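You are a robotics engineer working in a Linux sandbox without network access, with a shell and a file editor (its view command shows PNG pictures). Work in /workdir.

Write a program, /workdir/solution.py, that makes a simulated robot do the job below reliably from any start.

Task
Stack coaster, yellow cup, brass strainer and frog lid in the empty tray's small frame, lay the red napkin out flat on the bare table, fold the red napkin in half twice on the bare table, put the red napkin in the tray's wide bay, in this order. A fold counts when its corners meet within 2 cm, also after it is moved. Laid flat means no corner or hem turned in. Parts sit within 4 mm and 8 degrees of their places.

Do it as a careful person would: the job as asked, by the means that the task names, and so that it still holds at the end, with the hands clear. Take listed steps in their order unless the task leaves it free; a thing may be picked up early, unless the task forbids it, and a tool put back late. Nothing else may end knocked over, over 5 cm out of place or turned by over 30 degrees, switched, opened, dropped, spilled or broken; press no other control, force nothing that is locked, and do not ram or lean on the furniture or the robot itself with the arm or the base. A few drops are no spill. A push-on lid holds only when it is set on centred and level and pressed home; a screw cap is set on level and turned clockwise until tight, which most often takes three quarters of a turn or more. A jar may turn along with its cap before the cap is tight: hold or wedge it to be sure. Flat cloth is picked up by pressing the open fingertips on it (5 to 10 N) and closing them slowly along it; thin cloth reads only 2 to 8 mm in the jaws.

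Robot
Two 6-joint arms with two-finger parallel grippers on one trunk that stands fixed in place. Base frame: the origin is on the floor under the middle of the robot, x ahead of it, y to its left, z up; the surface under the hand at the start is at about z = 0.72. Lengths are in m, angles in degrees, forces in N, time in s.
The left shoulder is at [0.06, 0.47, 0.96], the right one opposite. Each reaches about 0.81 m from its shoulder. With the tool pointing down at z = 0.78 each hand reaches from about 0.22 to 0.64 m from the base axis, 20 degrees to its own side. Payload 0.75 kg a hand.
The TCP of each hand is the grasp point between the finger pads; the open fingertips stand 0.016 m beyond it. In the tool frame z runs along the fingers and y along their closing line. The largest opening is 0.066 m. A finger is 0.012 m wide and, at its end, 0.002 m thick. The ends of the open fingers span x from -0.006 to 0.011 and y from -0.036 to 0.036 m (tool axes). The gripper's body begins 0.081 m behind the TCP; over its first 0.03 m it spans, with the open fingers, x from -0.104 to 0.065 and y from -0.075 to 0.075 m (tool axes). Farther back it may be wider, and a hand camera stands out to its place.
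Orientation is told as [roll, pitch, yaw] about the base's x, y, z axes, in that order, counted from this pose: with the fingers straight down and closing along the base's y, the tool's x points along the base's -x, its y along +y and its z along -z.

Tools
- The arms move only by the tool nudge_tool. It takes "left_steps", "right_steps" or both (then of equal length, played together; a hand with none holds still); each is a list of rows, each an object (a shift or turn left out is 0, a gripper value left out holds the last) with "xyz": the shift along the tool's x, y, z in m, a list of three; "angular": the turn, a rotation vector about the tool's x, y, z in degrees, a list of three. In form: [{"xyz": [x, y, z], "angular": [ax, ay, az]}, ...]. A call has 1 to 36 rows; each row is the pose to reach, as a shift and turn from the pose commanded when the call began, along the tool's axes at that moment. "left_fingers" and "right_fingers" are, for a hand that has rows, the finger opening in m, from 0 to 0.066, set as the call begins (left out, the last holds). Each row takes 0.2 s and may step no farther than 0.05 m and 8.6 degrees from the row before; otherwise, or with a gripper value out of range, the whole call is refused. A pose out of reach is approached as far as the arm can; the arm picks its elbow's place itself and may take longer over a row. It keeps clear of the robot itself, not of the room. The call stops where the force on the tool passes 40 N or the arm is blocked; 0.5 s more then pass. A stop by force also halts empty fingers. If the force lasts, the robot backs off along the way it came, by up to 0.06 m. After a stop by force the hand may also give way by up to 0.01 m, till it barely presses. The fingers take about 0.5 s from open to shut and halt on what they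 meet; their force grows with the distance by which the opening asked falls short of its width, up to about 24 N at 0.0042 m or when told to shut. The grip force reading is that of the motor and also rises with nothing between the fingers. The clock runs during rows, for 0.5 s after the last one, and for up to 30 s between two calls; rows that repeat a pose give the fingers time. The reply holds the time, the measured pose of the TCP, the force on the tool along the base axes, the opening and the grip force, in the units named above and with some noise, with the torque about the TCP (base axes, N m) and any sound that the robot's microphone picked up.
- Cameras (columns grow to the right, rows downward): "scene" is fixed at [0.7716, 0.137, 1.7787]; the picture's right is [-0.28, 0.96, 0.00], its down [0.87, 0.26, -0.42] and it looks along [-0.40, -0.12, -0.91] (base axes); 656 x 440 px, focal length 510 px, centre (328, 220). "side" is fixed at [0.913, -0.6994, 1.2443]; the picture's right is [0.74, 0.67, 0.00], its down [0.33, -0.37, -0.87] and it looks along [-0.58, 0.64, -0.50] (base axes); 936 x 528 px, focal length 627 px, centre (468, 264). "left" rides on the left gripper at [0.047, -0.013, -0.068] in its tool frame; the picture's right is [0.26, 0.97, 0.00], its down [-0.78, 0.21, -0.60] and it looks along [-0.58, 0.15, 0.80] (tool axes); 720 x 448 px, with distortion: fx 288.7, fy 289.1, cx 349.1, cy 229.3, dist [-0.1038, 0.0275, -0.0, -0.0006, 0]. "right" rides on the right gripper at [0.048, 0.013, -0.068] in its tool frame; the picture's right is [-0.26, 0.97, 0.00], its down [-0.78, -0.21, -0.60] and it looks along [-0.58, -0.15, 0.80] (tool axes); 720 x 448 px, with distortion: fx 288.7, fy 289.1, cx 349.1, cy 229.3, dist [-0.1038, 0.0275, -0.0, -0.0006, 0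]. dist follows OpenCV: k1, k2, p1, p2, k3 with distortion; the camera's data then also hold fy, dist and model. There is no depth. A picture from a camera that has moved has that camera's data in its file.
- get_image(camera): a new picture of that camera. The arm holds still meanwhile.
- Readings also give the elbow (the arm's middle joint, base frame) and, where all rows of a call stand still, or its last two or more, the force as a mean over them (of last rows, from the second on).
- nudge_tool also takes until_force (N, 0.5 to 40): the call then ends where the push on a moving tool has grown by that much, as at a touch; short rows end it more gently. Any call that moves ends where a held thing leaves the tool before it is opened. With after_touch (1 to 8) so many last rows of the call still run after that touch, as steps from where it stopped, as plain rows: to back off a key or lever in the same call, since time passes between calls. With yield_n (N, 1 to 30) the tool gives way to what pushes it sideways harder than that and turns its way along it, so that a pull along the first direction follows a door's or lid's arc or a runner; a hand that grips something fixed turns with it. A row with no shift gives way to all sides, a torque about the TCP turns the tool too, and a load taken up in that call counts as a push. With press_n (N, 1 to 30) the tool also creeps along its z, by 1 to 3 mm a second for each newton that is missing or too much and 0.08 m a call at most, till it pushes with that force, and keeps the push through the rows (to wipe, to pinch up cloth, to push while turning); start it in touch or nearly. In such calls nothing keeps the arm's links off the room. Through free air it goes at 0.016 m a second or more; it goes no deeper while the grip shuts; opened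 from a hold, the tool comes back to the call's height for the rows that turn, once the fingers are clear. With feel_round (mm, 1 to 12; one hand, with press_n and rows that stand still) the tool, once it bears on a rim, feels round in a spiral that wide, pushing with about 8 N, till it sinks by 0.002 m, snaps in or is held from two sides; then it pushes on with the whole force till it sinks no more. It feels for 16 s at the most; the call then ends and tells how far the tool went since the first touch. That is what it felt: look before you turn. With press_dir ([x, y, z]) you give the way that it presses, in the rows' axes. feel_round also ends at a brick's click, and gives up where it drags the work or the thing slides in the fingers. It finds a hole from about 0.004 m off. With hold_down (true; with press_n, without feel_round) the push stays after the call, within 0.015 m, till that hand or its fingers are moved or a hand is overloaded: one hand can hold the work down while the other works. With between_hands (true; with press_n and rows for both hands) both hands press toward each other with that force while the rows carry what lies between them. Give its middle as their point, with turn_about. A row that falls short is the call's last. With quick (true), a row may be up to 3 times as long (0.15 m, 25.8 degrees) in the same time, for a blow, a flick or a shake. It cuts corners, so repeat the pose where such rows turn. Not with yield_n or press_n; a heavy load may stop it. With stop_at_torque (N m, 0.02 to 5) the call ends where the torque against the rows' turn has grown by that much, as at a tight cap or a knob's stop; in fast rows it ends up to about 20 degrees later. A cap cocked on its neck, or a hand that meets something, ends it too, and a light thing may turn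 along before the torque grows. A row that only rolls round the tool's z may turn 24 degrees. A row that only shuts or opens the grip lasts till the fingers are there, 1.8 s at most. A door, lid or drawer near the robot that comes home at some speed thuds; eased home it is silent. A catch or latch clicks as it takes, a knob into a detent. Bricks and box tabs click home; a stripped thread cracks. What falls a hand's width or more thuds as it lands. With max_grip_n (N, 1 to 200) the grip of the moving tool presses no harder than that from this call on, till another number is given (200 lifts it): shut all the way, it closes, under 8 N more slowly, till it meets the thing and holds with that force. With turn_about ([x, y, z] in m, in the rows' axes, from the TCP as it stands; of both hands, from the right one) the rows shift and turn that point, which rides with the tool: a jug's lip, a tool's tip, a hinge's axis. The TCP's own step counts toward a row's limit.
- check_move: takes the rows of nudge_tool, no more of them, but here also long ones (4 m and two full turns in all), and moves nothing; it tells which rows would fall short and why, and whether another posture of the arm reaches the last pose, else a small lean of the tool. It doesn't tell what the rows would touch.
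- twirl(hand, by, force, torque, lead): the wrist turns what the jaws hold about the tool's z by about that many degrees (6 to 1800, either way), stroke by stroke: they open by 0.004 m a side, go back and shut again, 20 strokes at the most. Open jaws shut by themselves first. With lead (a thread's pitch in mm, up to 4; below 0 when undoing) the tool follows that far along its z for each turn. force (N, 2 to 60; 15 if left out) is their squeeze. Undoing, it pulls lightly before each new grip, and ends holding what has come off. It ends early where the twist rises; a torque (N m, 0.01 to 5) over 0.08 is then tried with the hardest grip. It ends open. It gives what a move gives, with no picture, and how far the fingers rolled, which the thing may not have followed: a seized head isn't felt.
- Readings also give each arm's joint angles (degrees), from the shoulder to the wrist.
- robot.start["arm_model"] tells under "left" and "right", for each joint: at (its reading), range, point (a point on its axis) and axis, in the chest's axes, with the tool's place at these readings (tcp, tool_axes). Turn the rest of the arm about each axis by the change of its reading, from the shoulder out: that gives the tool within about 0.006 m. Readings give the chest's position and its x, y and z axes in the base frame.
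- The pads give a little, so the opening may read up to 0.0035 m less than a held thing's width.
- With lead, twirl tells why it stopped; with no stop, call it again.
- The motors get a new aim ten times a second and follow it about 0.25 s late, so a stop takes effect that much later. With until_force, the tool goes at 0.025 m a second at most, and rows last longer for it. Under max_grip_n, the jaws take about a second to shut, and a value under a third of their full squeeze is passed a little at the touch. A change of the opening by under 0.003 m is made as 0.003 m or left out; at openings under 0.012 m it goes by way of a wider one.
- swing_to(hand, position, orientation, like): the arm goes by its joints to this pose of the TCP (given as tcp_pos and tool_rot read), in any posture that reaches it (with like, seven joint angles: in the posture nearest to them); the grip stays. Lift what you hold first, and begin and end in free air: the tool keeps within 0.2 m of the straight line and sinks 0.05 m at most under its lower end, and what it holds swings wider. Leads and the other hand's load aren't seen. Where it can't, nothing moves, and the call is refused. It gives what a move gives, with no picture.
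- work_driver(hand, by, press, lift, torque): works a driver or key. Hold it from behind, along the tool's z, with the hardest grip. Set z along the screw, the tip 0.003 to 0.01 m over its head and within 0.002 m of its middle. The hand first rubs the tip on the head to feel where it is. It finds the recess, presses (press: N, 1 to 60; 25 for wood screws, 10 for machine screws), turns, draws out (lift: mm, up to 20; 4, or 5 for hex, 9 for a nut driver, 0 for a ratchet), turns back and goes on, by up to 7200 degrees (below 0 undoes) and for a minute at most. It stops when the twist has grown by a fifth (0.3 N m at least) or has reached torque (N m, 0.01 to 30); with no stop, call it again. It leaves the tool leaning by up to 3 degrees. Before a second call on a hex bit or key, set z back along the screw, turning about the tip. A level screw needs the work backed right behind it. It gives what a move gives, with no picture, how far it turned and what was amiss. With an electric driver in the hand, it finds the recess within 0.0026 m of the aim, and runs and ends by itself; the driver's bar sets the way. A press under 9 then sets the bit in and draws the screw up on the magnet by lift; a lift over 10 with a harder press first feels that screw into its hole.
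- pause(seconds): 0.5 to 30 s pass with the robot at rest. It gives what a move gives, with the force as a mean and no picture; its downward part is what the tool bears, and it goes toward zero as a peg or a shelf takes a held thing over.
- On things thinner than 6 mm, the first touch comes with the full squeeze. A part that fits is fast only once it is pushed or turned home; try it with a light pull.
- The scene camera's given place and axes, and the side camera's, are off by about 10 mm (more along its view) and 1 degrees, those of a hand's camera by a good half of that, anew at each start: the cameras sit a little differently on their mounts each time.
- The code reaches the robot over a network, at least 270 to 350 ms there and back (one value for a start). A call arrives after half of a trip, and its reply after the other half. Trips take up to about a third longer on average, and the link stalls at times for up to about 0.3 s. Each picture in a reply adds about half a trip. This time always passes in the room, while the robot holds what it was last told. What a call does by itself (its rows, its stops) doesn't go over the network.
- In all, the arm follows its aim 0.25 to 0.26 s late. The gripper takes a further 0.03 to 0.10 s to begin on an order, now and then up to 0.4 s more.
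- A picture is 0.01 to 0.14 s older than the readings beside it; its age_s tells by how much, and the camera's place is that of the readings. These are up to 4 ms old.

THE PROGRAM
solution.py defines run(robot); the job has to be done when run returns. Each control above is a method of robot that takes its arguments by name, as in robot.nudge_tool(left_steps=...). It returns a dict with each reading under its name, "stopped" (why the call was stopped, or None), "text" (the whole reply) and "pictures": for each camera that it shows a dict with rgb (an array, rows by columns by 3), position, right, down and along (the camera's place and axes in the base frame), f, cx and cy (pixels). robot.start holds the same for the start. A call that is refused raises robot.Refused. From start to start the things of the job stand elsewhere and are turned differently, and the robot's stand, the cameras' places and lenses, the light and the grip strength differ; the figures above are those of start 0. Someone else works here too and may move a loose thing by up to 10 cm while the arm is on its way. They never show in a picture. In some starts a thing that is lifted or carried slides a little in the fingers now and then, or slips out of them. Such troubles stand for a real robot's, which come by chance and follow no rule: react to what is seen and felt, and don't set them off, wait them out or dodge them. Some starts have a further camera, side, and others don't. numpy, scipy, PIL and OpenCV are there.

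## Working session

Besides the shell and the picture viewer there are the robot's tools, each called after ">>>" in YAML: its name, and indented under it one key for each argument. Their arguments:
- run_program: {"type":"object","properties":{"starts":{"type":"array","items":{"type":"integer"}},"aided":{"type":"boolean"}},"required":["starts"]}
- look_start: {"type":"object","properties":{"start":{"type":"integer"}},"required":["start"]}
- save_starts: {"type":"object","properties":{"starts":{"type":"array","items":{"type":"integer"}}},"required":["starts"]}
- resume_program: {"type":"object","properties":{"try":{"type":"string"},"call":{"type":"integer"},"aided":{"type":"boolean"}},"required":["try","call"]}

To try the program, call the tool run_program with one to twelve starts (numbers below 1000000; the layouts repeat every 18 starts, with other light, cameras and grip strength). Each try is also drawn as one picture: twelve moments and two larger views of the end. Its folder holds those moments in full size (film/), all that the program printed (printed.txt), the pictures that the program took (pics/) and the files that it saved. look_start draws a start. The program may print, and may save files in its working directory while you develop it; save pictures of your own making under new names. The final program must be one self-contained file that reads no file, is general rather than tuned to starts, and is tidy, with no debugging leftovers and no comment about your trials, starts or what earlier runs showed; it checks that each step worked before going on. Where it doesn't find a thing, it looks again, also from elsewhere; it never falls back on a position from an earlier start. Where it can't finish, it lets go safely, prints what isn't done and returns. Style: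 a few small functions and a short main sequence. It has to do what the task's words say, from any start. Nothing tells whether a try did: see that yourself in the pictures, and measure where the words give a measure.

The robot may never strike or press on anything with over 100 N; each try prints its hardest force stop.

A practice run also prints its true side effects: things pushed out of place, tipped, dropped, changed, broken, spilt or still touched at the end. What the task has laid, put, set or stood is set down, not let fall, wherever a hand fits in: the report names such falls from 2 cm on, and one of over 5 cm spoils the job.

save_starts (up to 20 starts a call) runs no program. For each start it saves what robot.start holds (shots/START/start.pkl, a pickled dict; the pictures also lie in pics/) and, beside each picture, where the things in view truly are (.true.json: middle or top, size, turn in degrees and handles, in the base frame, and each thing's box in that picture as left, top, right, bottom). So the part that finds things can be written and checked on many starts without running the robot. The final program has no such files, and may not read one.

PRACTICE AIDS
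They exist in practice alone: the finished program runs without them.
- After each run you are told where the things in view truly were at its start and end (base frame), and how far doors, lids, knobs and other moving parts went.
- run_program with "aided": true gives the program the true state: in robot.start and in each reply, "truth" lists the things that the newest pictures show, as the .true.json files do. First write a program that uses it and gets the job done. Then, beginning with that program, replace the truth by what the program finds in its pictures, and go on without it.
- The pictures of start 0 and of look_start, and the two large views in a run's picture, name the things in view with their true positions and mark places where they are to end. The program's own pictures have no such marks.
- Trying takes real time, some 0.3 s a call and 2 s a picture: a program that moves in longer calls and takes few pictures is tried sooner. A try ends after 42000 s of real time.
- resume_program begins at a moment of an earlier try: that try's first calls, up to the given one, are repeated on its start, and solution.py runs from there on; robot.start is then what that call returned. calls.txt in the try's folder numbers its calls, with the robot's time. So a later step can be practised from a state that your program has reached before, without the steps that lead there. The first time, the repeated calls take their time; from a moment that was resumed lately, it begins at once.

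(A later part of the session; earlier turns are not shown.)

```bash
cd /workdir && cat src/a_base.py src/b1_room.py src/b2_robot.py
```

```text
"""Stacks a guest tea set in its tray, then lays out, folds and stows the napkin.

The scene camera finds things and checks each step; the hand cameras calibrate the arms
and measure close up. A hand's pose is that of the point between its fingertips.
Lengths are in metres and angles in degrees unless a comment says otherwise.
"""
import copy

import cv2
import numpy as np
from scipy import ndimage
from scipy.optimize import least_squares
from scipy.spatial.transform import Rotation

TABLE = 0.72                 # height of the table top
TIP = 0.016                  # fingertips beyond the TCP
OPEN = 0.066                 # largest finger opening
UP = np.array([0.0, 0.0, 1.0])


class Trouble(Exception):
    """A step that could not be done."""


# ---------------------------------------------------------------- geometry

def turn(vector):
    """Rotation matrix of a rotation vector in radians."""
    return cv2.Rodrigues(np.asarray(vector, float))[0]


def frame(rotation=np.eye(3), position=(0, 0, 0)):
    pose = np.eye(4)
    pose[:3, :3], pose[:3, 3] = rotation, position
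    return pose


def level(position, yaw=0.0):
    return frame(turn(UP * np.radians(yaw)), position)


def hand_pose(tip, yaw=0.0, lean=0.0):
    """Fingers down, closing across the heading yaw and leaning toward it."""
    return level(tip, yaw) @ frame(turn([0, -np.radians(lean), 0]) @ np.diag([-1.0, 1, -1]))


def aimed(target, yaw, lean, away):
    """A hand pose at a distance from the target, which then shows clear of the fingers in its camera."""
    return hand_pose(target, yaw, lean) @ frame(position=[0.3 * away - 0.014, 0, -away])


def shifted(pose, by):
    return frame(position=by) @ pose


def nudged(pose, change):
    """The pose after a shift and a turn (radians) about its own origin."""
    return frame(turn(change[3:]) @ pose[:3, :3], pose[:3, 3] + change[:3])


def apply(pose, points):
    return np.asarray(points) @ pose[:3, :3].T + pose[:3, 3]


def gap(a, b):
    """Shift and rotation vector (radians) from pose a to pose b, in base axes."""
    return b[:3, 3] - a[:3, 3], Rotation.from_matrix(b[:3, :3] @ a[:3, :3].T).as_rotvec()


def between(a, b, share):
    shift, spin = gap(a, b)
    return frame(turn(spin * share) @ a[:3, :3], a[:3, 3] + shift * share)


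def norm(v):
    return np.linalg.norm(v, axis=-1)


def dot(a, b):
    return np.sum(a * b, axis=-1)


def unit(v):
    return v / (norm(v)[..., None] + 1e-12)


def heading(v):
    return np.degrees(np.arctan2(v[1], v[0]))


def toward(yaw):
    return np.array([np.cos(np.radians(yaw)), np.sin(np.radians(yaw)), 0.0])


def wrap(angle, period=360):
    return (angle + period / 2) % period - period / 2


def at_height(point, height):
    return np.array([point[0], point[1], TABLE + height])


# ---------------------------------------------------------------- keeping clear

def hand_balls():
    """Balls that enclose a hand, fingers first: x, y, z and radius in its frame, and the side it opens to."""
    fingers = [(0, side * r / 2, -back, r, side) for back, r in ((.03, .009), (.055, .015), (.08, .021))
               for side in (-1, 1)]
    rail = [(x, y, -.11, .017, 0) for x in (-.015, .015) for y in (-.06, -.03, 0, .03, .06)]
    camera = [(x, y, -.093, .016, 0) for x in (.04, .053) for y in (-.012, .012)]
    rest = [(-.05, 0, -.125, .025, 0), (-.085, 0, -.125, .028, 0), (-.085, 0, -.15, .025, 0),
            (0, 0, -.15, .04, 0), (0, 0, -.19, .04, 0)]
    return np.array(fingers + rail + camera + rest)


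class Room:
    """What the arms must keep clear of, and how far poses fail to."""

    BALLS = hand_balls()
    RADII = np.r_[BALLS[:, 3], [.04] * 5]
    MARGIN = 0.007

    def __init__(self):
        self.boxes, self.edge = {}, None
        self.put("platform", [-.04, 0, .81], [.2, .62, .035])

    def put(self, name, middle, half, yaw=0.0):
        self.boxes[name] = (level(middle, yaw), np.array(half))

    def top_near(self, point, radius):
        """The height of the tallest thing on the table within a radius of a point."""
        return max([TABLE] + [pose[2, 3] + half[2] for pose, half in self.boxes.values() if norm(
            np.maximum(np.abs((point - pose[:3, 3]) @ pose[:3, :2]) - half[:2], 0)) <= radius])

    def bare(self, points, margin):
        """Whether all points lie on the bare table, with a margin to its edge and to the things on it."""
        return all(point[0] > self.edge + margin and self.top_near(point, margin) == TABLE for point in points)

    def arm_strain(self, arm, poses, width):
        """For a stack of poses: the centres of the arm's balls, and by how much each limit is passed."""
        elbow, wrist, angles = arm.posture(poses)
        local = self.BALLS[:, :3] + np.outer(self.BALLS[:, 4], [0, width / 2, 0])
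        hand = np.einsum("nij,kj->nki", poses[:, :3, :3], local) + poses[:, None, :3, 3]
        balls = np.hstack([hand, wrist[:, None] + (elbow - wrist)[:, None] * np.linspace(0, 1, 5)[:, None]])
        span = norm(wrist - arm.shoulder)[:, None]
        over = [span - 0.57, 0.2 - span, (np.abs(angles) - [150, 118, 165]) / 500, (18 - angles[:, 1:2]) / 500,
                (TABLE + self.MARGIN + self.RADII - balls[..., 2])[:, 6:]]
        for pose, half in self.boxes.values():
            beyond = np.abs((balls - pose[:3, 3]) @ pose[:3, :3]) - half
            over.append(self.RADII + self.MARGIN - norm(np.maximum(beyond, 0)) - np.minimum(beyond.max(-1), 0))
        return balls, np.hstack(over)

    def strain(self, poses, widths):
        """By how much each limit is passed, for stacks of poses of one or both arms."""
        parts = [self.arm_strain(arm, poses[arm], widths[arm]) for arm in poses]
        over = [part[1] for part in parts]
        if len(parts) == 2:
            apart = norm(parts[0][0][:, :, None] - parts[1][0][:, None]) - self.RADII - self.RADII[:, None]
            over.append(1.5 * self.MARGIN - apart.min(-1))
        return np.maximum(np.hstack(over), 0)

    def ease(self, goals, widths, give, change=None):
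        """Poses near the goals that pass no limit, the change that leads to them and the strain left.

        give tells, for each arm that may yield, how readily it does: the shift, then the turns
        about its heading, its closing line and the vertical.
        """
        scale = np.concatenate([np.r_[[g[0]] * 3, np.radians(g[1:])] for g in give.values()])
        last = np.zeros(len(scale)) if change is None else change
        change, probes = last, np.vstack([np.zeros(len(scale)), np.eye(len(scale)) * 0.01])

        def varied(changes):
            poses = {arm: np.repeat(goal[None], len(changes), 0) for arm, goal in goals.items()}
            for arm, part in zip(give, np.split(changes * scale, len(give), 1)):
                axes = level([0, 0, 0], heading(goals[arm][:3, 1]) - 90)[:3, :3]
                tilt, spin = (Rotation.from_rotvec(part[:, 3:] * share @ axes.T) for share in ([1, 1, 0], [0, 0, 1]))
                poses[arm][:, :3, :3] = (spin * tilt).as_matrix() @ goals[arm][:3, :3]
                poses[arm][:, :3, 3] += part[:, :3]
            return poses

        for count in range(30):
            over = self.strain(varied(change + probes), widths) / 0.001
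            slope = (over[1:] - over[0]) / 0.01
            step = np.linalg.solve(slope @ slope.T + np.eye(len(scale)), -slope @ over[0] - change + 0.5 * last)
            if norm(step) < 0.01:
                break
            change = change + step / max(1, norm(step) / (0.5 * 0.85 ** count))
        poses = varied(change[None])
        return {arm: poses[arm][0] for arm in give}, change, self.strain(poses, widths).max()


# ---------------------------------------------------------------- the robot

# How readily a hand yields, as Room.ease takes it.
FREE = (0.01, 15, 15, 15)    # empty, in the air
HELD = (0, 15, 20, 15)       # with cloth in its fingers
LEVEL = (0, 0, 15, 4)        # both fingertips at one height


class Arm:
    """Kinematics of one arm, with its lag and the errors that its readings do not show."""

    JOINTS = [0, 1, 3, 4, 5, 6]
    # Spread of the errors: joint zeros (radians), base shift, camera shift and turn.
    SPREAD = np.array([.012, .008, .008, .04, .04, .05] + [.006] * 3 + [.004] * 3 + [.008] * 3)
    # How far friction lets each joint trail its command.
    PLAY = np.radians([.15, .65, .42, .1, .12, .1])

    def __init__(self, side, start):
        model, chest = start["arm_model"][side], np.array(start["chest position"])
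        self.side = side
        self.zero = np.radians(model["at"])[self.JOINTS]
        self.limits = np.radians(model["range"])[self.JOINTS]
        self.points = np.array(model["point"])[self.JOINTS] + chest
        self.axes = unit(np.array(model["axis"])[self.JOINTS])
        tool = Rotation.from_matrix(np.array(model["tool_axes"]).T).as_matrix()
        self.tool = frame(tool, model["tcp"] + chest) @ frame(position=UP * TIP)
        self.shoulder = self.points[1]
        self.error, self.wood = np.zeros(len(self.SPREAD)), None
        self.note(start)
        self.play = np.zeros(6)
        self.take_stock()

    def note(self, reply):
        angles = Rotation.from_euler("xyz", reply[self.side + "_tool_rot"], degrees=True)
        tcp = frame(angles.as_matrix() @ np.diag([-1.0, 1, -1]), reply[self.side + "_tcp_pos"])
        self.read = tcp @ frame(position=UP * TIP)
        self.joints = self.solve(self.read, np.radians(reply[self.side + "_joint angles"])[self.JOINTS])[0]
        self.width = reply[self.side + "_grip_width"]

    def take_stock(self):
        """Counts what the hand has missed so far as done, so that the next move makes up for it."""
        self.sent = self.chain(self.joints + self.play)[0]

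    def chain(self, joints):
        """The hand's pose, and a point and the axis of each joint."""
        pose, points, axes = np.eye(4), [], []
        for point, axis, angle in zip(self.points, self.axes, joints - self.zero):
            points.append(apply(pose, point))
            axes.append(pose[:3, :3] @ axis)
            spin = turn(axis * angle)
            pose = pose @ frame(spin, point - spin @ point)
        return pose @ self.tool, np.array(points), np.array(axes)

    def solve(self, pose, joints):
        """Joint angles near the given ones for a pose, and how far they miss it."""
        for _ in range(25):
            now, points, axes = self.chain(joints)
            miss = np.concatenate(gap(now, pose))
            if norm(miss) < 2e-5:
                break
            slope = np.hstack([np.cross(axes, now[:3, 3] - points), axes]).T
            step = slope.T @ np.linalg.solve(slope @ slope.T + 1e-4 * np.eye(6), miss)
            joints = np.clip(joints + step / max(1, 2 * norm(step)), *self.limits.T)
        return joints, norm(miss)

    def posture(self, poses):
        """For a stack of hand poses: elbows, wrists, and the wrist's swing, bend and roll in degrees."""
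        fingers = poses[:, :3, 2]
        wrist = poses[:, :3, 3] - 0.216 * fingers
        span = norm(wrist - self.shoulder)[:, None]
        out = (wrist - self.shoulder) / span
        hinge = unit(np.cross(UP, out))
        along = (span ** 2 + 0.306 ** 2 - 0.3 ** 2) / (2 * span)
        elbow = self.shoulder + out * along + np.cross(out, hinge) * np.sqrt(np.maximum(0.306 ** 2 - along ** 2, 0))
        fore = unit(wrist - elbow)
        axis = unit(np.cross(fore, fingers))
        swing = np.arctan2(dot(np.cross(hinge, axis), fore), dot(hinge, axis))
        roll = np.arctan2(dot(np.cross(axis, poses[:, :3, 1]), fingers), dot(axis, poses[:, :3, 1]))
        return elbow, wrist, np.degrees([swing, np.arccos(np.clip(dot(fore, fingers), -1, 1)), roll]).T

    def halfway(self, a, b):
        """A pose between two, on the way round that the wrist can roll."""
        middle = between(a, b, 0.5)
        rolls = self.posture(np.array([a, middle, b]))[2][:, 2]
        return nudged(middle, np.r_[0, 0, 0, middle[:3, 2] * np.pi * (abs(rolls[1] - rolls[::2].mean()) > 90)])

    def true_pose(self, joints, error):
        return shifted(self.chain(joints + error[:6])[0], error[6:9])

    @property
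    def pose(self):
        return self.true_pose(self.joints, self.error)

    @property
    def tip(self):
        return self.pose[:3, 3]

    def pressing(self, force):
        """The options that make a call press straight down."""
        return {"press_n": force, "press_dir": (-self.pose[2, :3]).tolist()}

    def outline(self):
        """Centres and radii of balls that cover the whole arm."""
        elbow, wrist, _ = self.posture(self.pose[None])
        links = np.vstack([np.linspace(wrist[0], elbow[0], 12), np.linspace(elbow[0], self.shoulder, 10)])
        hand = Room.BALLS[:, :3] + np.outer(Room.BALLS[:, 4], [0, self.width / 2, 0])
        tips = [(0, side * self.width / 2, -back) for side in (-1, 1) for back in (.005, .017, .042)]
        return (np.vstack([apply(self.pose, np.vstack([hand, tips])), links]),
                np.r_[Room.BALLS[:, 3], [.005, .007, .012] * 2, [.03] * 12, [.045] * 10])

    def lead(self, poses):
        """Commands that take the hand truly through the poses, each with the joints' share of play."""
        joints, anchor, play, last, out = self.joints, self.joints, self.play, self.sent, []
        for pose in poses:
            joints = self.solve(shifted(pose, -self.error[6:9]), joints + self.error[:6])[0] - self.error[:6]
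            moved = np.abs(joints - anchor) > 0.001
            play = np.where(moved, self.PLAY * np.sign(joints - anchor), play)
            anchor = np.where(moved, joints, anchor)
            command = self.chain(anchor + play)[0]
            shift, spin = gap(last, command)
            last = between(last, command, 1 / max(1, norm(shift) / 0.046, norm(spin) / 0.11))
            out.append((last, play))
        return out

    def row(self, command):
        """The step from the last command to this one, as nudge_tool takes it."""
        step = frame(position=UP * TIP) @ np.linalg.inv(self.sent) @ command @ frame(position=-UP * TIP)
        return {"xyz": step[:3, 3].tolist(),
                "angular": Rotation.from_matrix(step[:3, :3]).as_rotvec(degrees=True).tolist()}


class Rig:
    """Both arms and the cameras."""

    def __init__(self, robot):
        self.robot = robot
        self.left, self.right = Arm("left", robot.start), Arm("right", robot.start)
        self.arms = (self.left, self.right)
        self.room, self.stand = Room(), Stand()

    def look(self, arm=None):
        """A new picture from a hand's camera, or else from the scene camera."""
        mount = arm or self.stand
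        picture = self.robot.get_image(camera=mount.side)["pictures"][mount.side]
        return View(picture, mount, [other for other in self.arms if other is not arm])

    def ease(self, stations, give, grip=None, alone=False):
        """The stations, changed so as to keep clear and in reach, and the worst strain that is left."""
        eased, change, worst = [], None, 0.0
        widths = {arm: arm.width if grip is None or arm not in stations[0] else grip for arm in self.arms}
        for goals in stations:
            others = {} if alone else now(self.arms)
            poses, change, strain = self.room.ease({**others, **goals}, widths, {arm: give for arm in goals}, change)
            eased.append(poses)
            worst = max(worst, strain)
        return eased, worst

    def steer(self, *stations, give=HELD, **options):
        """A move on which the hands turn aside as far as they must."""
        way = fill([now(stations[0]), *stations], 0.04, 12)
        way, strain = self.ease(way, give, options.get("grip"))
        if strain > Room.MARGIN:
            raise Trouble("no clear way for the arms")
        return self.move(*way, **options)

    def travel(self, goals, over=0.13, give=FREE, speed=0.17, **options):
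        """Takes the hands up to a height over the table, across and down to their goals."""
        def raised(pose):
            return shifted(pose, UP * max(0, TABLE + over - pose[2, 3]))

        first, last = ({arm: raised(poses[arm]) for arm in goals} for poses in (now(goals), goals))
        halfway = {arm: arm.halfway(first[arm], last[arm]) for arm in goals}
        return self.steer(first, halfway, last, goals, give=give, speed=speed, **options)

    def move(self, *stations, speed=0.14, grip=None, free=True, **options):
        """Takes the hands through stations, each a pose for every moving arm. True unless stopped.

        What a free move misses, the next one makes up for; not so where a touch may hold it back.
        """
        arms = list(stations[0])
        dense = fill([now(arms), *stations], 0.2 * speed, 5.0)
        plans = {arm: arm.lead([station[arm] for station in dense]) for arm in arms}
        for first in range(0, len(dense), 27):
            part = {arm: plan[first:first + 27] for arm, plan in plans.items()}
            if not self.send({arm: [arm.row(pose) for pose, _ in plan] for arm, plan in part.items()}, grip, options):
                return False
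            for arm, plan in part.items():
                arm.sent, arm.play = plan[-1]
        for arm in arms:
            if free:
                arm.take_stock()
        return True

    def send(self, rows, grip, options):
        call = dict(options)
        for arm in rows:
            call[arm.side + "_steps"] = rows[arm]
            if grip is not None:
                call[arm.side + "_fingers"] = float(grip)
        try:
            reply = self.robot.nudge_tool(**call)
        except self.robot.Refused as refusal:
            raise Trouble(f"a move was refused ({refusal})")
        short = bool(reply["stopped"]) or "out of reach" in reply["text"]
        for arm in self.arms:
            arm.note(reply)
            if arm in rows and (short or "press_n" in options):
                arm.take_stock()
        return not short

    def lower(self, goals, hover=0.005, within=0.0012, point=(0, 0, 0)):
        """Stops over the goals to correct what a point of the hand misses, then goes down. False if held up."""
        def off(arm):
            return norm(apply(arm.pose - goals[arm], point)[:2]) > within

        if not self.move(lifted(goals, hover), speed=0.045):
            return False
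        for _ in range(4):
            if arms := list(filter(off, goals)):
                self.move({arm: shifted(goals[arm], UP * (arm.tip[2] - goals[arm][2, 3] - .0005)) for arm in arms})
        return self.move(goals, speed=0.02, free=False) and all(arm.tip[2] < goals[arm][2, 3] + .004 for arm in goals)

    def stay(self, arms, rows=1, grip=None, **options):
        self.send({arm: [{"xyz": [0, 0, 0]}] * rows for arm in arms}, grip, options)

    def press(self, arm, force, rows, grip=None, **options):
        self.stay([arm], rows, grip, **arm.pressing(force), **options)


def now(arms):
    return {arm: arm.pose for arm in arms}


def lifted(poses, height):
    return {arm: shifted(pose, UP * height) for arm, pose in poses.items()}


def fill(stations, shift, spin):
    """The stations after the first, with more between them so that no step exceeds shift or spin."""
    dense = []
    for last, goals in zip(stations, stations[1:]):
        gaps = [gap(last[arm], goals[arm]) for arm in goals]
        count = max(1, int(np.ceil(max(max(norm(s) / shift, np.degrees(norm(r)) / spin) for s, r in gaps))))
        dense += [{arm: between(last[arm], goals[arm], (k + 1) / count) for arm in goals} for k in range(count)]
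    return dense
```

```bash
cd /workdir && cat src/c_vision.py src/d_survey.py
```

```text
# ---------------------------------------------------------------- pictures

class Stand:
    """The scene camera's mount: its shift and turn from the given place."""

    SPREAD = np.array([.015] * 3 + [.025] * 3)
    side = "scene"

    def __init__(self):
        self.error, self.wood = np.zeros(6), None


class View:
    """One picture, and the way between its pixels and the base frame."""

    def __init__(self, picture, mount, others=()):
        self.rgb, self.mount = np.asarray(picture["rgb"]), mount
        axes = np.array([picture["right"], picture["down"], picture["along"]]).T
        self.given = frame(Rotation.from_matrix(axes).as_matrix(), picture["position"])
        self.lens = np.array([[picture["f"], 0, picture["cx"]],
                              [0, picture.get("fy", picture["f"]), picture["cy"]], [0, 0, 1.0]])
        self.warp = np.array(picture.get("dist", np.zeros(5)), float)
        self.clear = np.ones(self.rgb.shape[:2], np.float32)
        if isinstance(mount, Arm):
            self.joints, self.width = mount.joints, mount.width
            self.given = np.linalg.inv(mount.read) @ self.given
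        self.known = None
        self.mask_arms(others)
        soft = cv2.GaussianBlur(self.rgb.astype(np.float32), (0, 0), 0.7)
        logs = np.log(soft + 8)
        self.warmth = (soft[..., 0] - soft[..., 2]) / (soft.sum(2) + 10)
        self.tints = np.dstack([logs[..., 0] - logs[..., 1], logs[..., 1] - logs[..., 2], np.log(soft.mean(2) + 8)])
        if mount.wood is None:
            tints, seen = self.from_above(grid([.36, -.4], [.7, .3], .005), wood=0)
            bright = tints[seen][tints[seen][:, 2] > np.percentile(tints[seen][:, 2], 40)]
            mount.wood = np.median(bright, 0)

    def poses(self):
        """The poses of the hand, if any, and of the camera, with the mount's errors as now known."""
        error = self.mount.error
        if self.known is None or (self.known[0] != error).any():
            hand = self.mount.true_pose(self.joints, error) if isinstance(self.mount, Arm) else np.eye(4)
            self.known = error.copy(), hand, hand @ nudged(self.given, error[-6:])
        return self.known[1:]

    hand = property(lambda self: self.poses()[0])
    pose = property(lambda self: self.poses()[1])

    def shows(self, point, within=9.0):
        """Whether a point falls on the picture; for a hand's camera, also whether it is this near."""
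        near = norm(point - self.pose[:3, 3]) < within or isinstance(self.mount, Stand)
        return near and bool(np.all(np.abs(self.project(point) / self.clear.shape[::-1] - 0.5) < 0.55))

    def mask_arms(self, others):
        """Marks the pixels that the camera's own fingers or the other arms may cover."""
        eye = self.pose[:3, 3]
        if isinstance(self.mount, Arm):
            for side in (-1, 1):
                outline = [(x, side * (self.width / 2 + y), -back) for back, x0, x1, y1 in FINGER
                           for x in (x0, x1) for y in (-.002, y1)]
                pixels = self.project(apply(self.hand, outline)).astype(np.int32)
                cv2.fillConvexPoly(self.clear, cv2.convexHull(pixels), 0)
        for arm in others:
            for ball, radius in zip(*arm.outline()):
                if (ball - eye) @ self.pose[:3, 2] > 0.5 * norm(ball - eye):
                    size = self.lens[0, 0] * (radius + 0.003) / ((ball - eye) @ self.pose[:3, 2])
                    cv2.circle(self.clear, self.project(ball).astype(int).tolist(), int(size), 0, -1)

    def without(self, *things):
        """The same picture with these things masked."""
        view = copy.copy(self)
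        view.clear = self.clear.copy()
        for thing in things:
            pixels = self.project(apply(thing.pose, thing.hull * [1.1, 1.1, 1])).astype(np.int32)
            cv2.fillConvexPoly(view.clear, cv2.convexHull(pixels), 0)
        return view

    def project(self, points):
        """Pixels of points; those far outside the field of view stay far outside."""
        seen = (np.asarray(points) - self.pose[:3, 3]) @ self.pose[:3, :3]
        depth = np.maximum(seen[..., 2], 1e-3)
        x, y = seen[..., 0] / depth, seen[..., 1] / depth
        k1, k2, p1, p2, k3 = self.warp
        r = np.minimum(x * x + y * y, 4)
        gain = 1 + r * (k1 + r * (k2 + r * k3))
        u = x * gain + 2 * p1 * x * y + p2 * (r + 2 * x * x)
        v = y * gain + 2 * p2 * x * y + p1 * (r + 2 * y * y)
        return np.stack([u, v], -1) * self.lens[[0, 1], [0, 1]] + self.lens[:2, 2]

    def rays(self, pixels):
        pixels = np.asarray(pixels, float).reshape(-1, 1, 2)
        flat = cv2.undistortPointsIter(pixels, self.lens, self.warp, None, None, (3, 30, 1e-9))[:, 0]
        return unit(np.c_[flat, np.ones(len(flat))] @ self.pose[:3, :3].T)

    def ground(self, pixels, height=0.0):
        """Where the pixels' rays meet a level plane this high over the table."""
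        rays, eye = self.rays(pixels), self.pose[:3, 3]
        return eye + rays * ((TABLE + height - eye[2]) / np.minimum(rays[:, 2], -1e-3))[:, None]

    def from_above(self, points, wood=None):
        """The tints at a grid of points, less those of the table's wood, and which points are in sight.

        Tints are the logs of red over green, of green over blue and of the brightness.
        """
        pixels = self.project(points)
        return sample(self.tints, pixels) - (self.mount.wood if wood is None else wood), sample(self.clear, pixels) > .99


# A finger's outline: distance from its tip, extent along the tool's x, thickness.
FINGER = ((-.002, -.008, .008, .004), (.02, -.011, .013, .014), (.045, -.018, .018, .03), (.07, -.024, .021, .035))


def sample(image, pixels):
    pixels = np.clip(pixels, -9, 9999).astype(np.float32)
    return cv2.remap(image, pixels[..., 0], pixels[..., 1], cv2.INTER_LINEAR)


def grid(low, high, cell, height=0.0):
    x, y = np.meshgrid(np.arange(low[0], high[0], cell), np.arange(low[1], high[1], cell), indexing="ij")
    return np.dstack([x, y, np.full(x.shape, TABLE + height)])


def adjust(terms, unknowns, scale, rounds=3):
    """Robust least squares on the errors of the unknowns. A term is a function and what it depends on."""
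    slots = [(holder, k) for holder in unknowns for k in np.flatnonzero(holder.SPREAD)]
    spread = np.array([holder.SPREAD[k] for holder, k in slots])
    for _ in range(rounds):
        normal, slope = np.eye(len(slots)), np.array([holder.error[k] for holder, k in slots]) / spread
        for misses, *holders in terms:
            base, columns = misses(), []
            used = [i for i, (holder, _) in enumerate(slots) if holder in holders]
            for i in used:
                holder, k = slots[i]
                holder.error[k] += 1e-3 * spread[i]
                columns.append((misses() - base) / 1e-3)
                holder.error[k] -= 1e-3 * spread[i]
            weighted = np.reshape(columns, (len(used), len(base))) / (scale ** 2 + base ** 2) / 4
            normal[np.ix_(used, used)] += weighted @ np.reshape(columns, weighted.shape).T
            slope[used] += weighted @ base
        for (holder, k), step in zip(slots, np.linalg.solve(normal, slope) * spread):
            holder.error[k] -= step


# ---------------------------------------------------------------- things of known shape

class Thing:
    """A thing of the job: its outline, its colour and where it is thought to be."""

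    # How freely a fit may shift and turn it.
    LYING = np.array([.03, .03, 0, 0, 0, .2])
    LOOSE = np.array([.004, .004, .004, .06, .06, .03])

    def __init__(self, name, rings, colour, height, contrast=lambda warmth, *tints: warmth):
        """rings: half length, half width, corner radius and height of its sections, in mm.

        colour tells how like it the tints are at that height; contrast falls across its outline.
        """
        self.name, self.colour, self.height, self.contrast = name, colour, height, contrast
        self.half = np.max(rings, 0)[:2] / 1000
        self.corner = max(rings)[2] / 1000
        self.round = self.corner >= self.half.max()
        angles = np.radians(np.concatenate([np.linspace(0, 90, 9) + 90 * k for k in range(4)]))
        signs = np.repeat([[1, 1], [-1, 1], [-1, -1], [1, -1]], 9, 0)
        self.hull = np.vstack([np.c_[signs * [a - r, b - r] + r * np.c_[np.cos(angles), np.sin(angles)], [z] * 36]
                               for a, b, r, z in rings]) / 1000
        self.put(np.eye(4))

    def put(self, pose, spread=LYING):
        self.seat, self.error = pose, np.zeros(6)
        self.SPREAD = spread * [1, 1, 1, 1, 1, not self.round]

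    @property
    def pose(self):
        return nudged(self.seat, self.error)

    @property
    def place(self):
        return self.pose[:3, 3]

    @property
    def yaw(self):
        return heading(self.pose[:3, 0])

    def spot(self, view, low, high, cell=0.003, yaw=None):
        """The best match of its colour and outline in an area: the pose and a score up to 1."""
        rim = self.half.max() * 1.5
        points = grid(np.array(low[:2]) - rim, np.array(high[:2]) + rim, cell, self.height)
        tints, seen = view.from_above(points)
        likeness = np.clip(self.colour(*np.moveaxis(tints, -1, 0)), 0, 1).astype(np.float32) * seen
        reach = np.arange(-int(rim / cell), int(rim / cell) + 1) * cell
        offsets, edge = np.dstack(np.meshgrid(reach, reach, indexing="ij")), len(reach) // 2
        best = (None, -1)
        turns = np.arange(-45, 45 if self.half[0] == self.half[1] else 135, 6) if yaw is None else [yaw - 5, yaw, yaw + 5]
        for yaw in [0] if self.round else turns:
            beyond = np.abs(offsets @ level([0, 0, 0], yaw)[:2, :2]) - self.half + self.corner
            out = norm(np.maximum(beyond, 0)) - self.corner
            inner, outer = (out <= 0).astype(np.float32), ((out > .004) & (out < .013)).astype(np.float32)
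            inside, around, shown = (cv2.filter2D(image, -1, part / part.sum())[edge:-edge, edge:-edge] for image, part
                                     in ((likeness, inner), (likeness, outer), (seen.astype(np.float32), outer)))
            score = inside - around - (1 - shown) / 2
            at = np.unravel_index(score.argmax(), score.shape)
            if score[at] > best[1]:
                best = level(at_height(points[edge:, edge:][at], 0), yaw), score[at]
        return best

    def edges(self, view, reach):
        """A term that tells how far its outline lies from the edges seen within reach pixels, and their share."""
        away = apply(self.pose, self.hull) - view.pose[:3, 3]
        corners = self.hull[cv2.convexHull((away[:, :2] / -away[:, 2:] * 1000).astype(np.float32), returnPoints=False)[:, 0]]
        sides = np.roll(corners, -1, 0) - corners
        run = np.r_[0, np.cumsum(norm(sides))]
        marks = np.linspace(0, run[-1], 48 if self.half.max() < .05 else 120, endpoint=False)
        index = np.searchsorted(run, marks, "right") - 1
        points = corners[index] + unit(sides[index]) * (marks - run[index])[:, None]
        pixels = view.project(apply(self.pose, points))
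        outward = unit(view.project(apply(self.pose, points + unit(sides[index]) * 1e-4)) - pixels) @ [[0, 1], [-1, 0]]
        steps = np.arange(-reach, reach + 0.1, 0.5)
        lines = pixels[:, None] + outward[:, None] * steps[:, None]
        image = self.contrast(sample(view.warmth, lines), *np.moveaxis(sample(view.tints, lines) - view.mount.wood, -1, 0))
        fall = -ndimage.gaussian_filter1d(image, 2, order=1) * (sample(view.clear, lines) > .99)
        peak = np.argmax(fall * np.exp(-0.5 * (steps / reach) ** 2), 1).clip(1, len(steps) - 2)
        before, top, after = (fall[np.arange(len(peak)), peak + k] for k in (-1, 0, 1))
        offset = steps[peak] + 0.25 * np.clip((before - after) / np.minimum(before - 2 * top + after, -1e-9), -1, 1)
        shown = sample(view.clear, lines[:, ::max(1, len(steps) // 2)]).min(1) > .99
        good = shown & (top > 0.004)
        points, outward, found = points[good], outward[good], (pixels + outward * offset[:, None])[good]
        share = np.sum(good & (np.abs(offset) < 1.5)) / max(shown.sum(), 0.4 * len(good))
        return (lambda: dot(view.project(apply(self.pose, points)) - found, outward), view.mount, self), share

    def fit(self, views, reaches=(16, 10, 6, 4, 3)):
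        """Moves it onto its edges in the pictures. Tells the share of its visible outline that matches."""
        for reach in reaches:
            adjust([self.edges(view, reach)[0] for view in views], [self], max(reach / 5, 0.6), rounds=2)
        return np.mean([self.edges(view, 4)[1] for view in views])


def turned(*profile):
    """The sections of a round thing from its radii and heights."""
    return [(radius, radius, radius, height) for radius, height in profile]


def band(value, low, high, soft):
    return np.minimum(value - low, high - value) / soft + 0.5


def near_frog(red, yellow):
    return ndimage.maximum_filter(ndimage.uniform_filter(1.0 * ((red < -.17) & (yellow > .3)), 3), 13)


TRAY = Thing("tray", [(95, 140, 8.5, 5), (95, 140, 8.5, 14), (92.6, 137.6, 8.5, 0)],
             lambda red, yellow, light: np.minimum(band(red, .09, .45, .08), band(yellow, .08, .6, .08)), .012)
DISH = Thing("dish", [(86, 86, 21, 19), (75, 75, 21, 0)],
             lambda red, yellow, light: np.maximum(red / .5, band(yellow, .12, .6, .1)), .02)
COASTER = Thing("coaster", [(40 - inset, 27 - inset, 2.6 - inset, z) for inset, z in
                            ((2.5, 0), (.7, .7), (0, 2.5), (0, 11.5), (.7, 13.3), (2.5, 14))] + turned((24, 17)),
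                lambda red, yellow, light: np.minimum(-light / .5, band(red - yellow, .06, .35, .08)), .01,
                lambda warmth, red, yellow, light: (red - yellow) / 2 - light / 40)
CUP = Thing("cup", turned((26.2, 50), (27.6, 48), (27.3, 20), (25.5, 14), (20, 4)),
            lambda red, yellow, light: np.minimum((yellow - .4) / .3, 1 - near_frog(red, yellow)), .035)
STRAINER = Thing("strainer", turned((26.2, 31.5), (26.2, 24), (19, 0)),
                 lambda red, yellow, light: np.min([(yellow + light.clip(0)) / .25, (.75 - yellow) / .15,
                                                    1 - near_frog(red, yellow)], 0), .025,
                 lambda warmth, red, yellow, light: warmth + .3 * light.clip(0))
LID = Thing("lid", turned((26.4, 9.6), (26.4, 6)),
            lambda red, yellow, light: np.minimum(yellow / .4, near_frog(red, yellow)), .01)
PARTS = (COASTER, CUP, STRAINER, LID)
THINGS = (TRAY, DISH, *PARTS)


# ---------------------------------------------------------------- the survey

def park(rig, arms=None):
    """Takes the hands up and out of the scene camera's way."""
    goals = {arm: hand_pose([.16, .22 * side, .97], -70 * side) for arm, side in zip(rig.arms, (1, -1))
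             if arm in (arms or rig.arms) and norm(arm.tip - [.16, .22 * side, .97]) > 0.03}
    if goals:
        rig.travel(goals, grip=OPEN)


def find_crate(view):
    """The corner of the tall yellow crate that is nearest to the work, or None."""
    red, yellow, light = np.moveaxis(view.tints - view.mount.wood, -1, 0)
    labels, _ = ndimage.label(ndimage.binary_opening((yellow - 1.5 * red + light.clip(0) / 2 > .4) & (view.clear > 0)))
    sizes = np.bincount(labels[labels > 0], minlength=1)
    if sizes.max() < 1200:
        return None
    pixels = np.argwhere(labels == sizes.argmax())[:, ::-1]
    rim, foot = (np.percentile(view.ground(pixels, height), 0.2, axis=0) for height in (0.31, 0))
    return np.maximum(rim, foot - 0.012)


def find_edge(view):
    """How far ahead the table begins."""
    points = grid([TRAY.place[0] - .17, DISH.place[1] + .13], TRAY.place - [.085, .15, 0], .003)
    tints = np.median(view.from_above(points)[0], 1) * [3, 3, 1]
    return points[1 + norm(tints[2:] - tints[:-2]).argmax(), 0, 0] + .005


def furnish(room, view, margin):
    """Tells the room where the table's edge, the tray, the dish and the crate are."""
    room.edge = find_edge(view)
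    room.put("tray", TRAY.place + UP * .008, [*TRAY.half, .008], TRAY.yaw)
    room.put("dish", DISH.place + UP * .011, [*DISH.half, .011], DISH.yaw)
    corner = find_crate(view)
    if corner is not None:
        room.put("crate", at_height(corner + 0.2, 0.155), np.array([.2, .2, .155]) + margin)


def find_parts(view, parts, low, high):
    """Puts each part where it matches best and no other has been found. Returns those found."""
    view, found = copy.copy(view), []
    view.clear = view.clear.copy()
    for part in parts:
        pose, score = part.spot(view, low, high)
        if score > 0.55:
            part.put(pose)
            found.append(part)
            cv2.fillConvexPoly(view.clear, cv2.convexHull(view.project(apply(pose, part.hull)).astype(np.int32)), 0)
    return found


def first_look(rig):
    """Finds all things roughly in the scene picture."""
    for attempt in range(3):
        view = rig.look()
        missing = []
        for thing, low, high in ((TRAY, [.2, 0], [.65, .6]), (DISH, [.2, -.6], [.75, 0])):
            pose, score = thing.spot(view, low, high, cell=0.004)
            thing.put(pose)
            missing += [thing] * bool(score < 0.45)
        found = find_parts(view, PARTS, [TRAY.place[0] - .14, DISH.place[1] + .13], TRAY.place + [.35, .02, 0])
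        missing += [part for part in PARTS if part not in found]
        if not missing:
            return view
    raise Trouble("cannot find the " + ", ".join(thing.name for thing in missing))


def tour(rig):
    """Pictures of the things from both hands, in many postures."""
    near = sorted((part.place for part in PARTS), key=lambda place: norm(place - rig.right.shoulder))
    tray, dish, middle = TRAY.place, DISH.place, (near[0] + near[1]) / 2
    stops = [((tray, 0, 0, .24), (near[0], 30, 35, .2)),
             ((tray, 35, 0, .15), (middle, 70, 40, .14)),
             ((tray - [0, .06, 0], -20, 15, .1), (near[0], 120, 20, .12)),
             ((tray, -70, -10, .17), (dish, 90, 15, .15)),
             ((near[2], -30, 35, .16), (dish, 0, 0, .2)),
             ((middle, -100, 30, .13), (dish, -45, 15, .11)),
             ((near[0], -30, 15, .11), (dish, 20, -20, .13))]
    views = []
    for stop in stops:
        rig.travel({arm: aimed(*aim) for arm, aim in zip(rig.arms, stop)}, over=0.09)
        views += [rig.look(arm) for arm in rig.arms]
    return views


def fingertips(arm, views):
    """A term that ties a hand's camera to its open fingertips, which are dark in all its pictures."""
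    view = views[0]
    light = np.sort([view.rgb.max(2) for view in views], 0)[-2]
    dark = np.argwhere(ndimage.binary_opening(light < 0.6 * np.exp(arm.wood[2]), np.ones((2, 2))))[:, ::-1]
    tips = np.array([[.006, side * (view.width / 2 + .0005), 0] for side in (-1, 1)])

    def pixels(points):
        return view.project(apply(view.hand, points))

    near = [dark[norm(dark - pixel) < 60] for pixel in pixels(tips)]
    if not all(map(len, near)):
        raise Trouble(f"cannot see the {arm.side} fingertips")
    found = [part[np.argmax(part @ way)] for part, way in zip(near, pixels(tips * [1, .97, 1] + UP * .002) - pixels(tips))]
    return lambda: np.repeat(pixels(tips) - found, 25), arm


def sighting(thing, view):
    """A term that ties a thing to where its colour shows in a picture, or None."""
    if not view.shows(thing.place, 0.55):
        return None
    pose, score = thing.spot(view, thing.place - .06, thing.place + .06, cell=0.004, yaw=thing.yaw)
    pixel = view.project(pose[:3, 3] + UP * thing.height)
    return (lambda: view.project(thing.place + UP * thing.height) - pixel, view.mount, thing) if score > 0.6 else None


def calibrate(rig, views):
    """Finds the errors of the arms and the cameras, together with the places of the things."""
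    unknowns = [*rig.arms, rig.stand, *THINGS]
    tips = [fingertips(arm, [view for view in views if view.mount is arm]) for arm in rig.arms]
    adjust(tips, unknowns, 5)
    sightings = [term for view in views for thing in THINGS if (term := sighting(thing, view))]
    for scale in (12, 5, 2, 2):
        adjust(tips + sightings, unknowns, scale)
    for reach in (16, 16, 12, 12, 10, 8, 8, 6, 6, 5, 4, 4, 3, 3):
        edges = [thing.edges(view, reach) for view in views for thing in THINGS if view.shows(thing.place, 0.55)]
        adjust(tips + [term for term, _ in edges], unknowns, max(reach / 4, 0.6), rounds=2)
    return np.mean([share for _, share in edges])


def survey(rig):
    """Finds all things and calibrates the arms and the cameras on them."""
    for attempt in range(2):
        park(rig)
        scene = first_look(rig)
        furnish(rig.room, scene, 0.035)
        if calibrate(rig, [scene, *tour(rig)]) > 0.45:
            return furnish(rig.room, scene, 0.003)
    raise Trouble("the cameras do not agree on where the things are")
```

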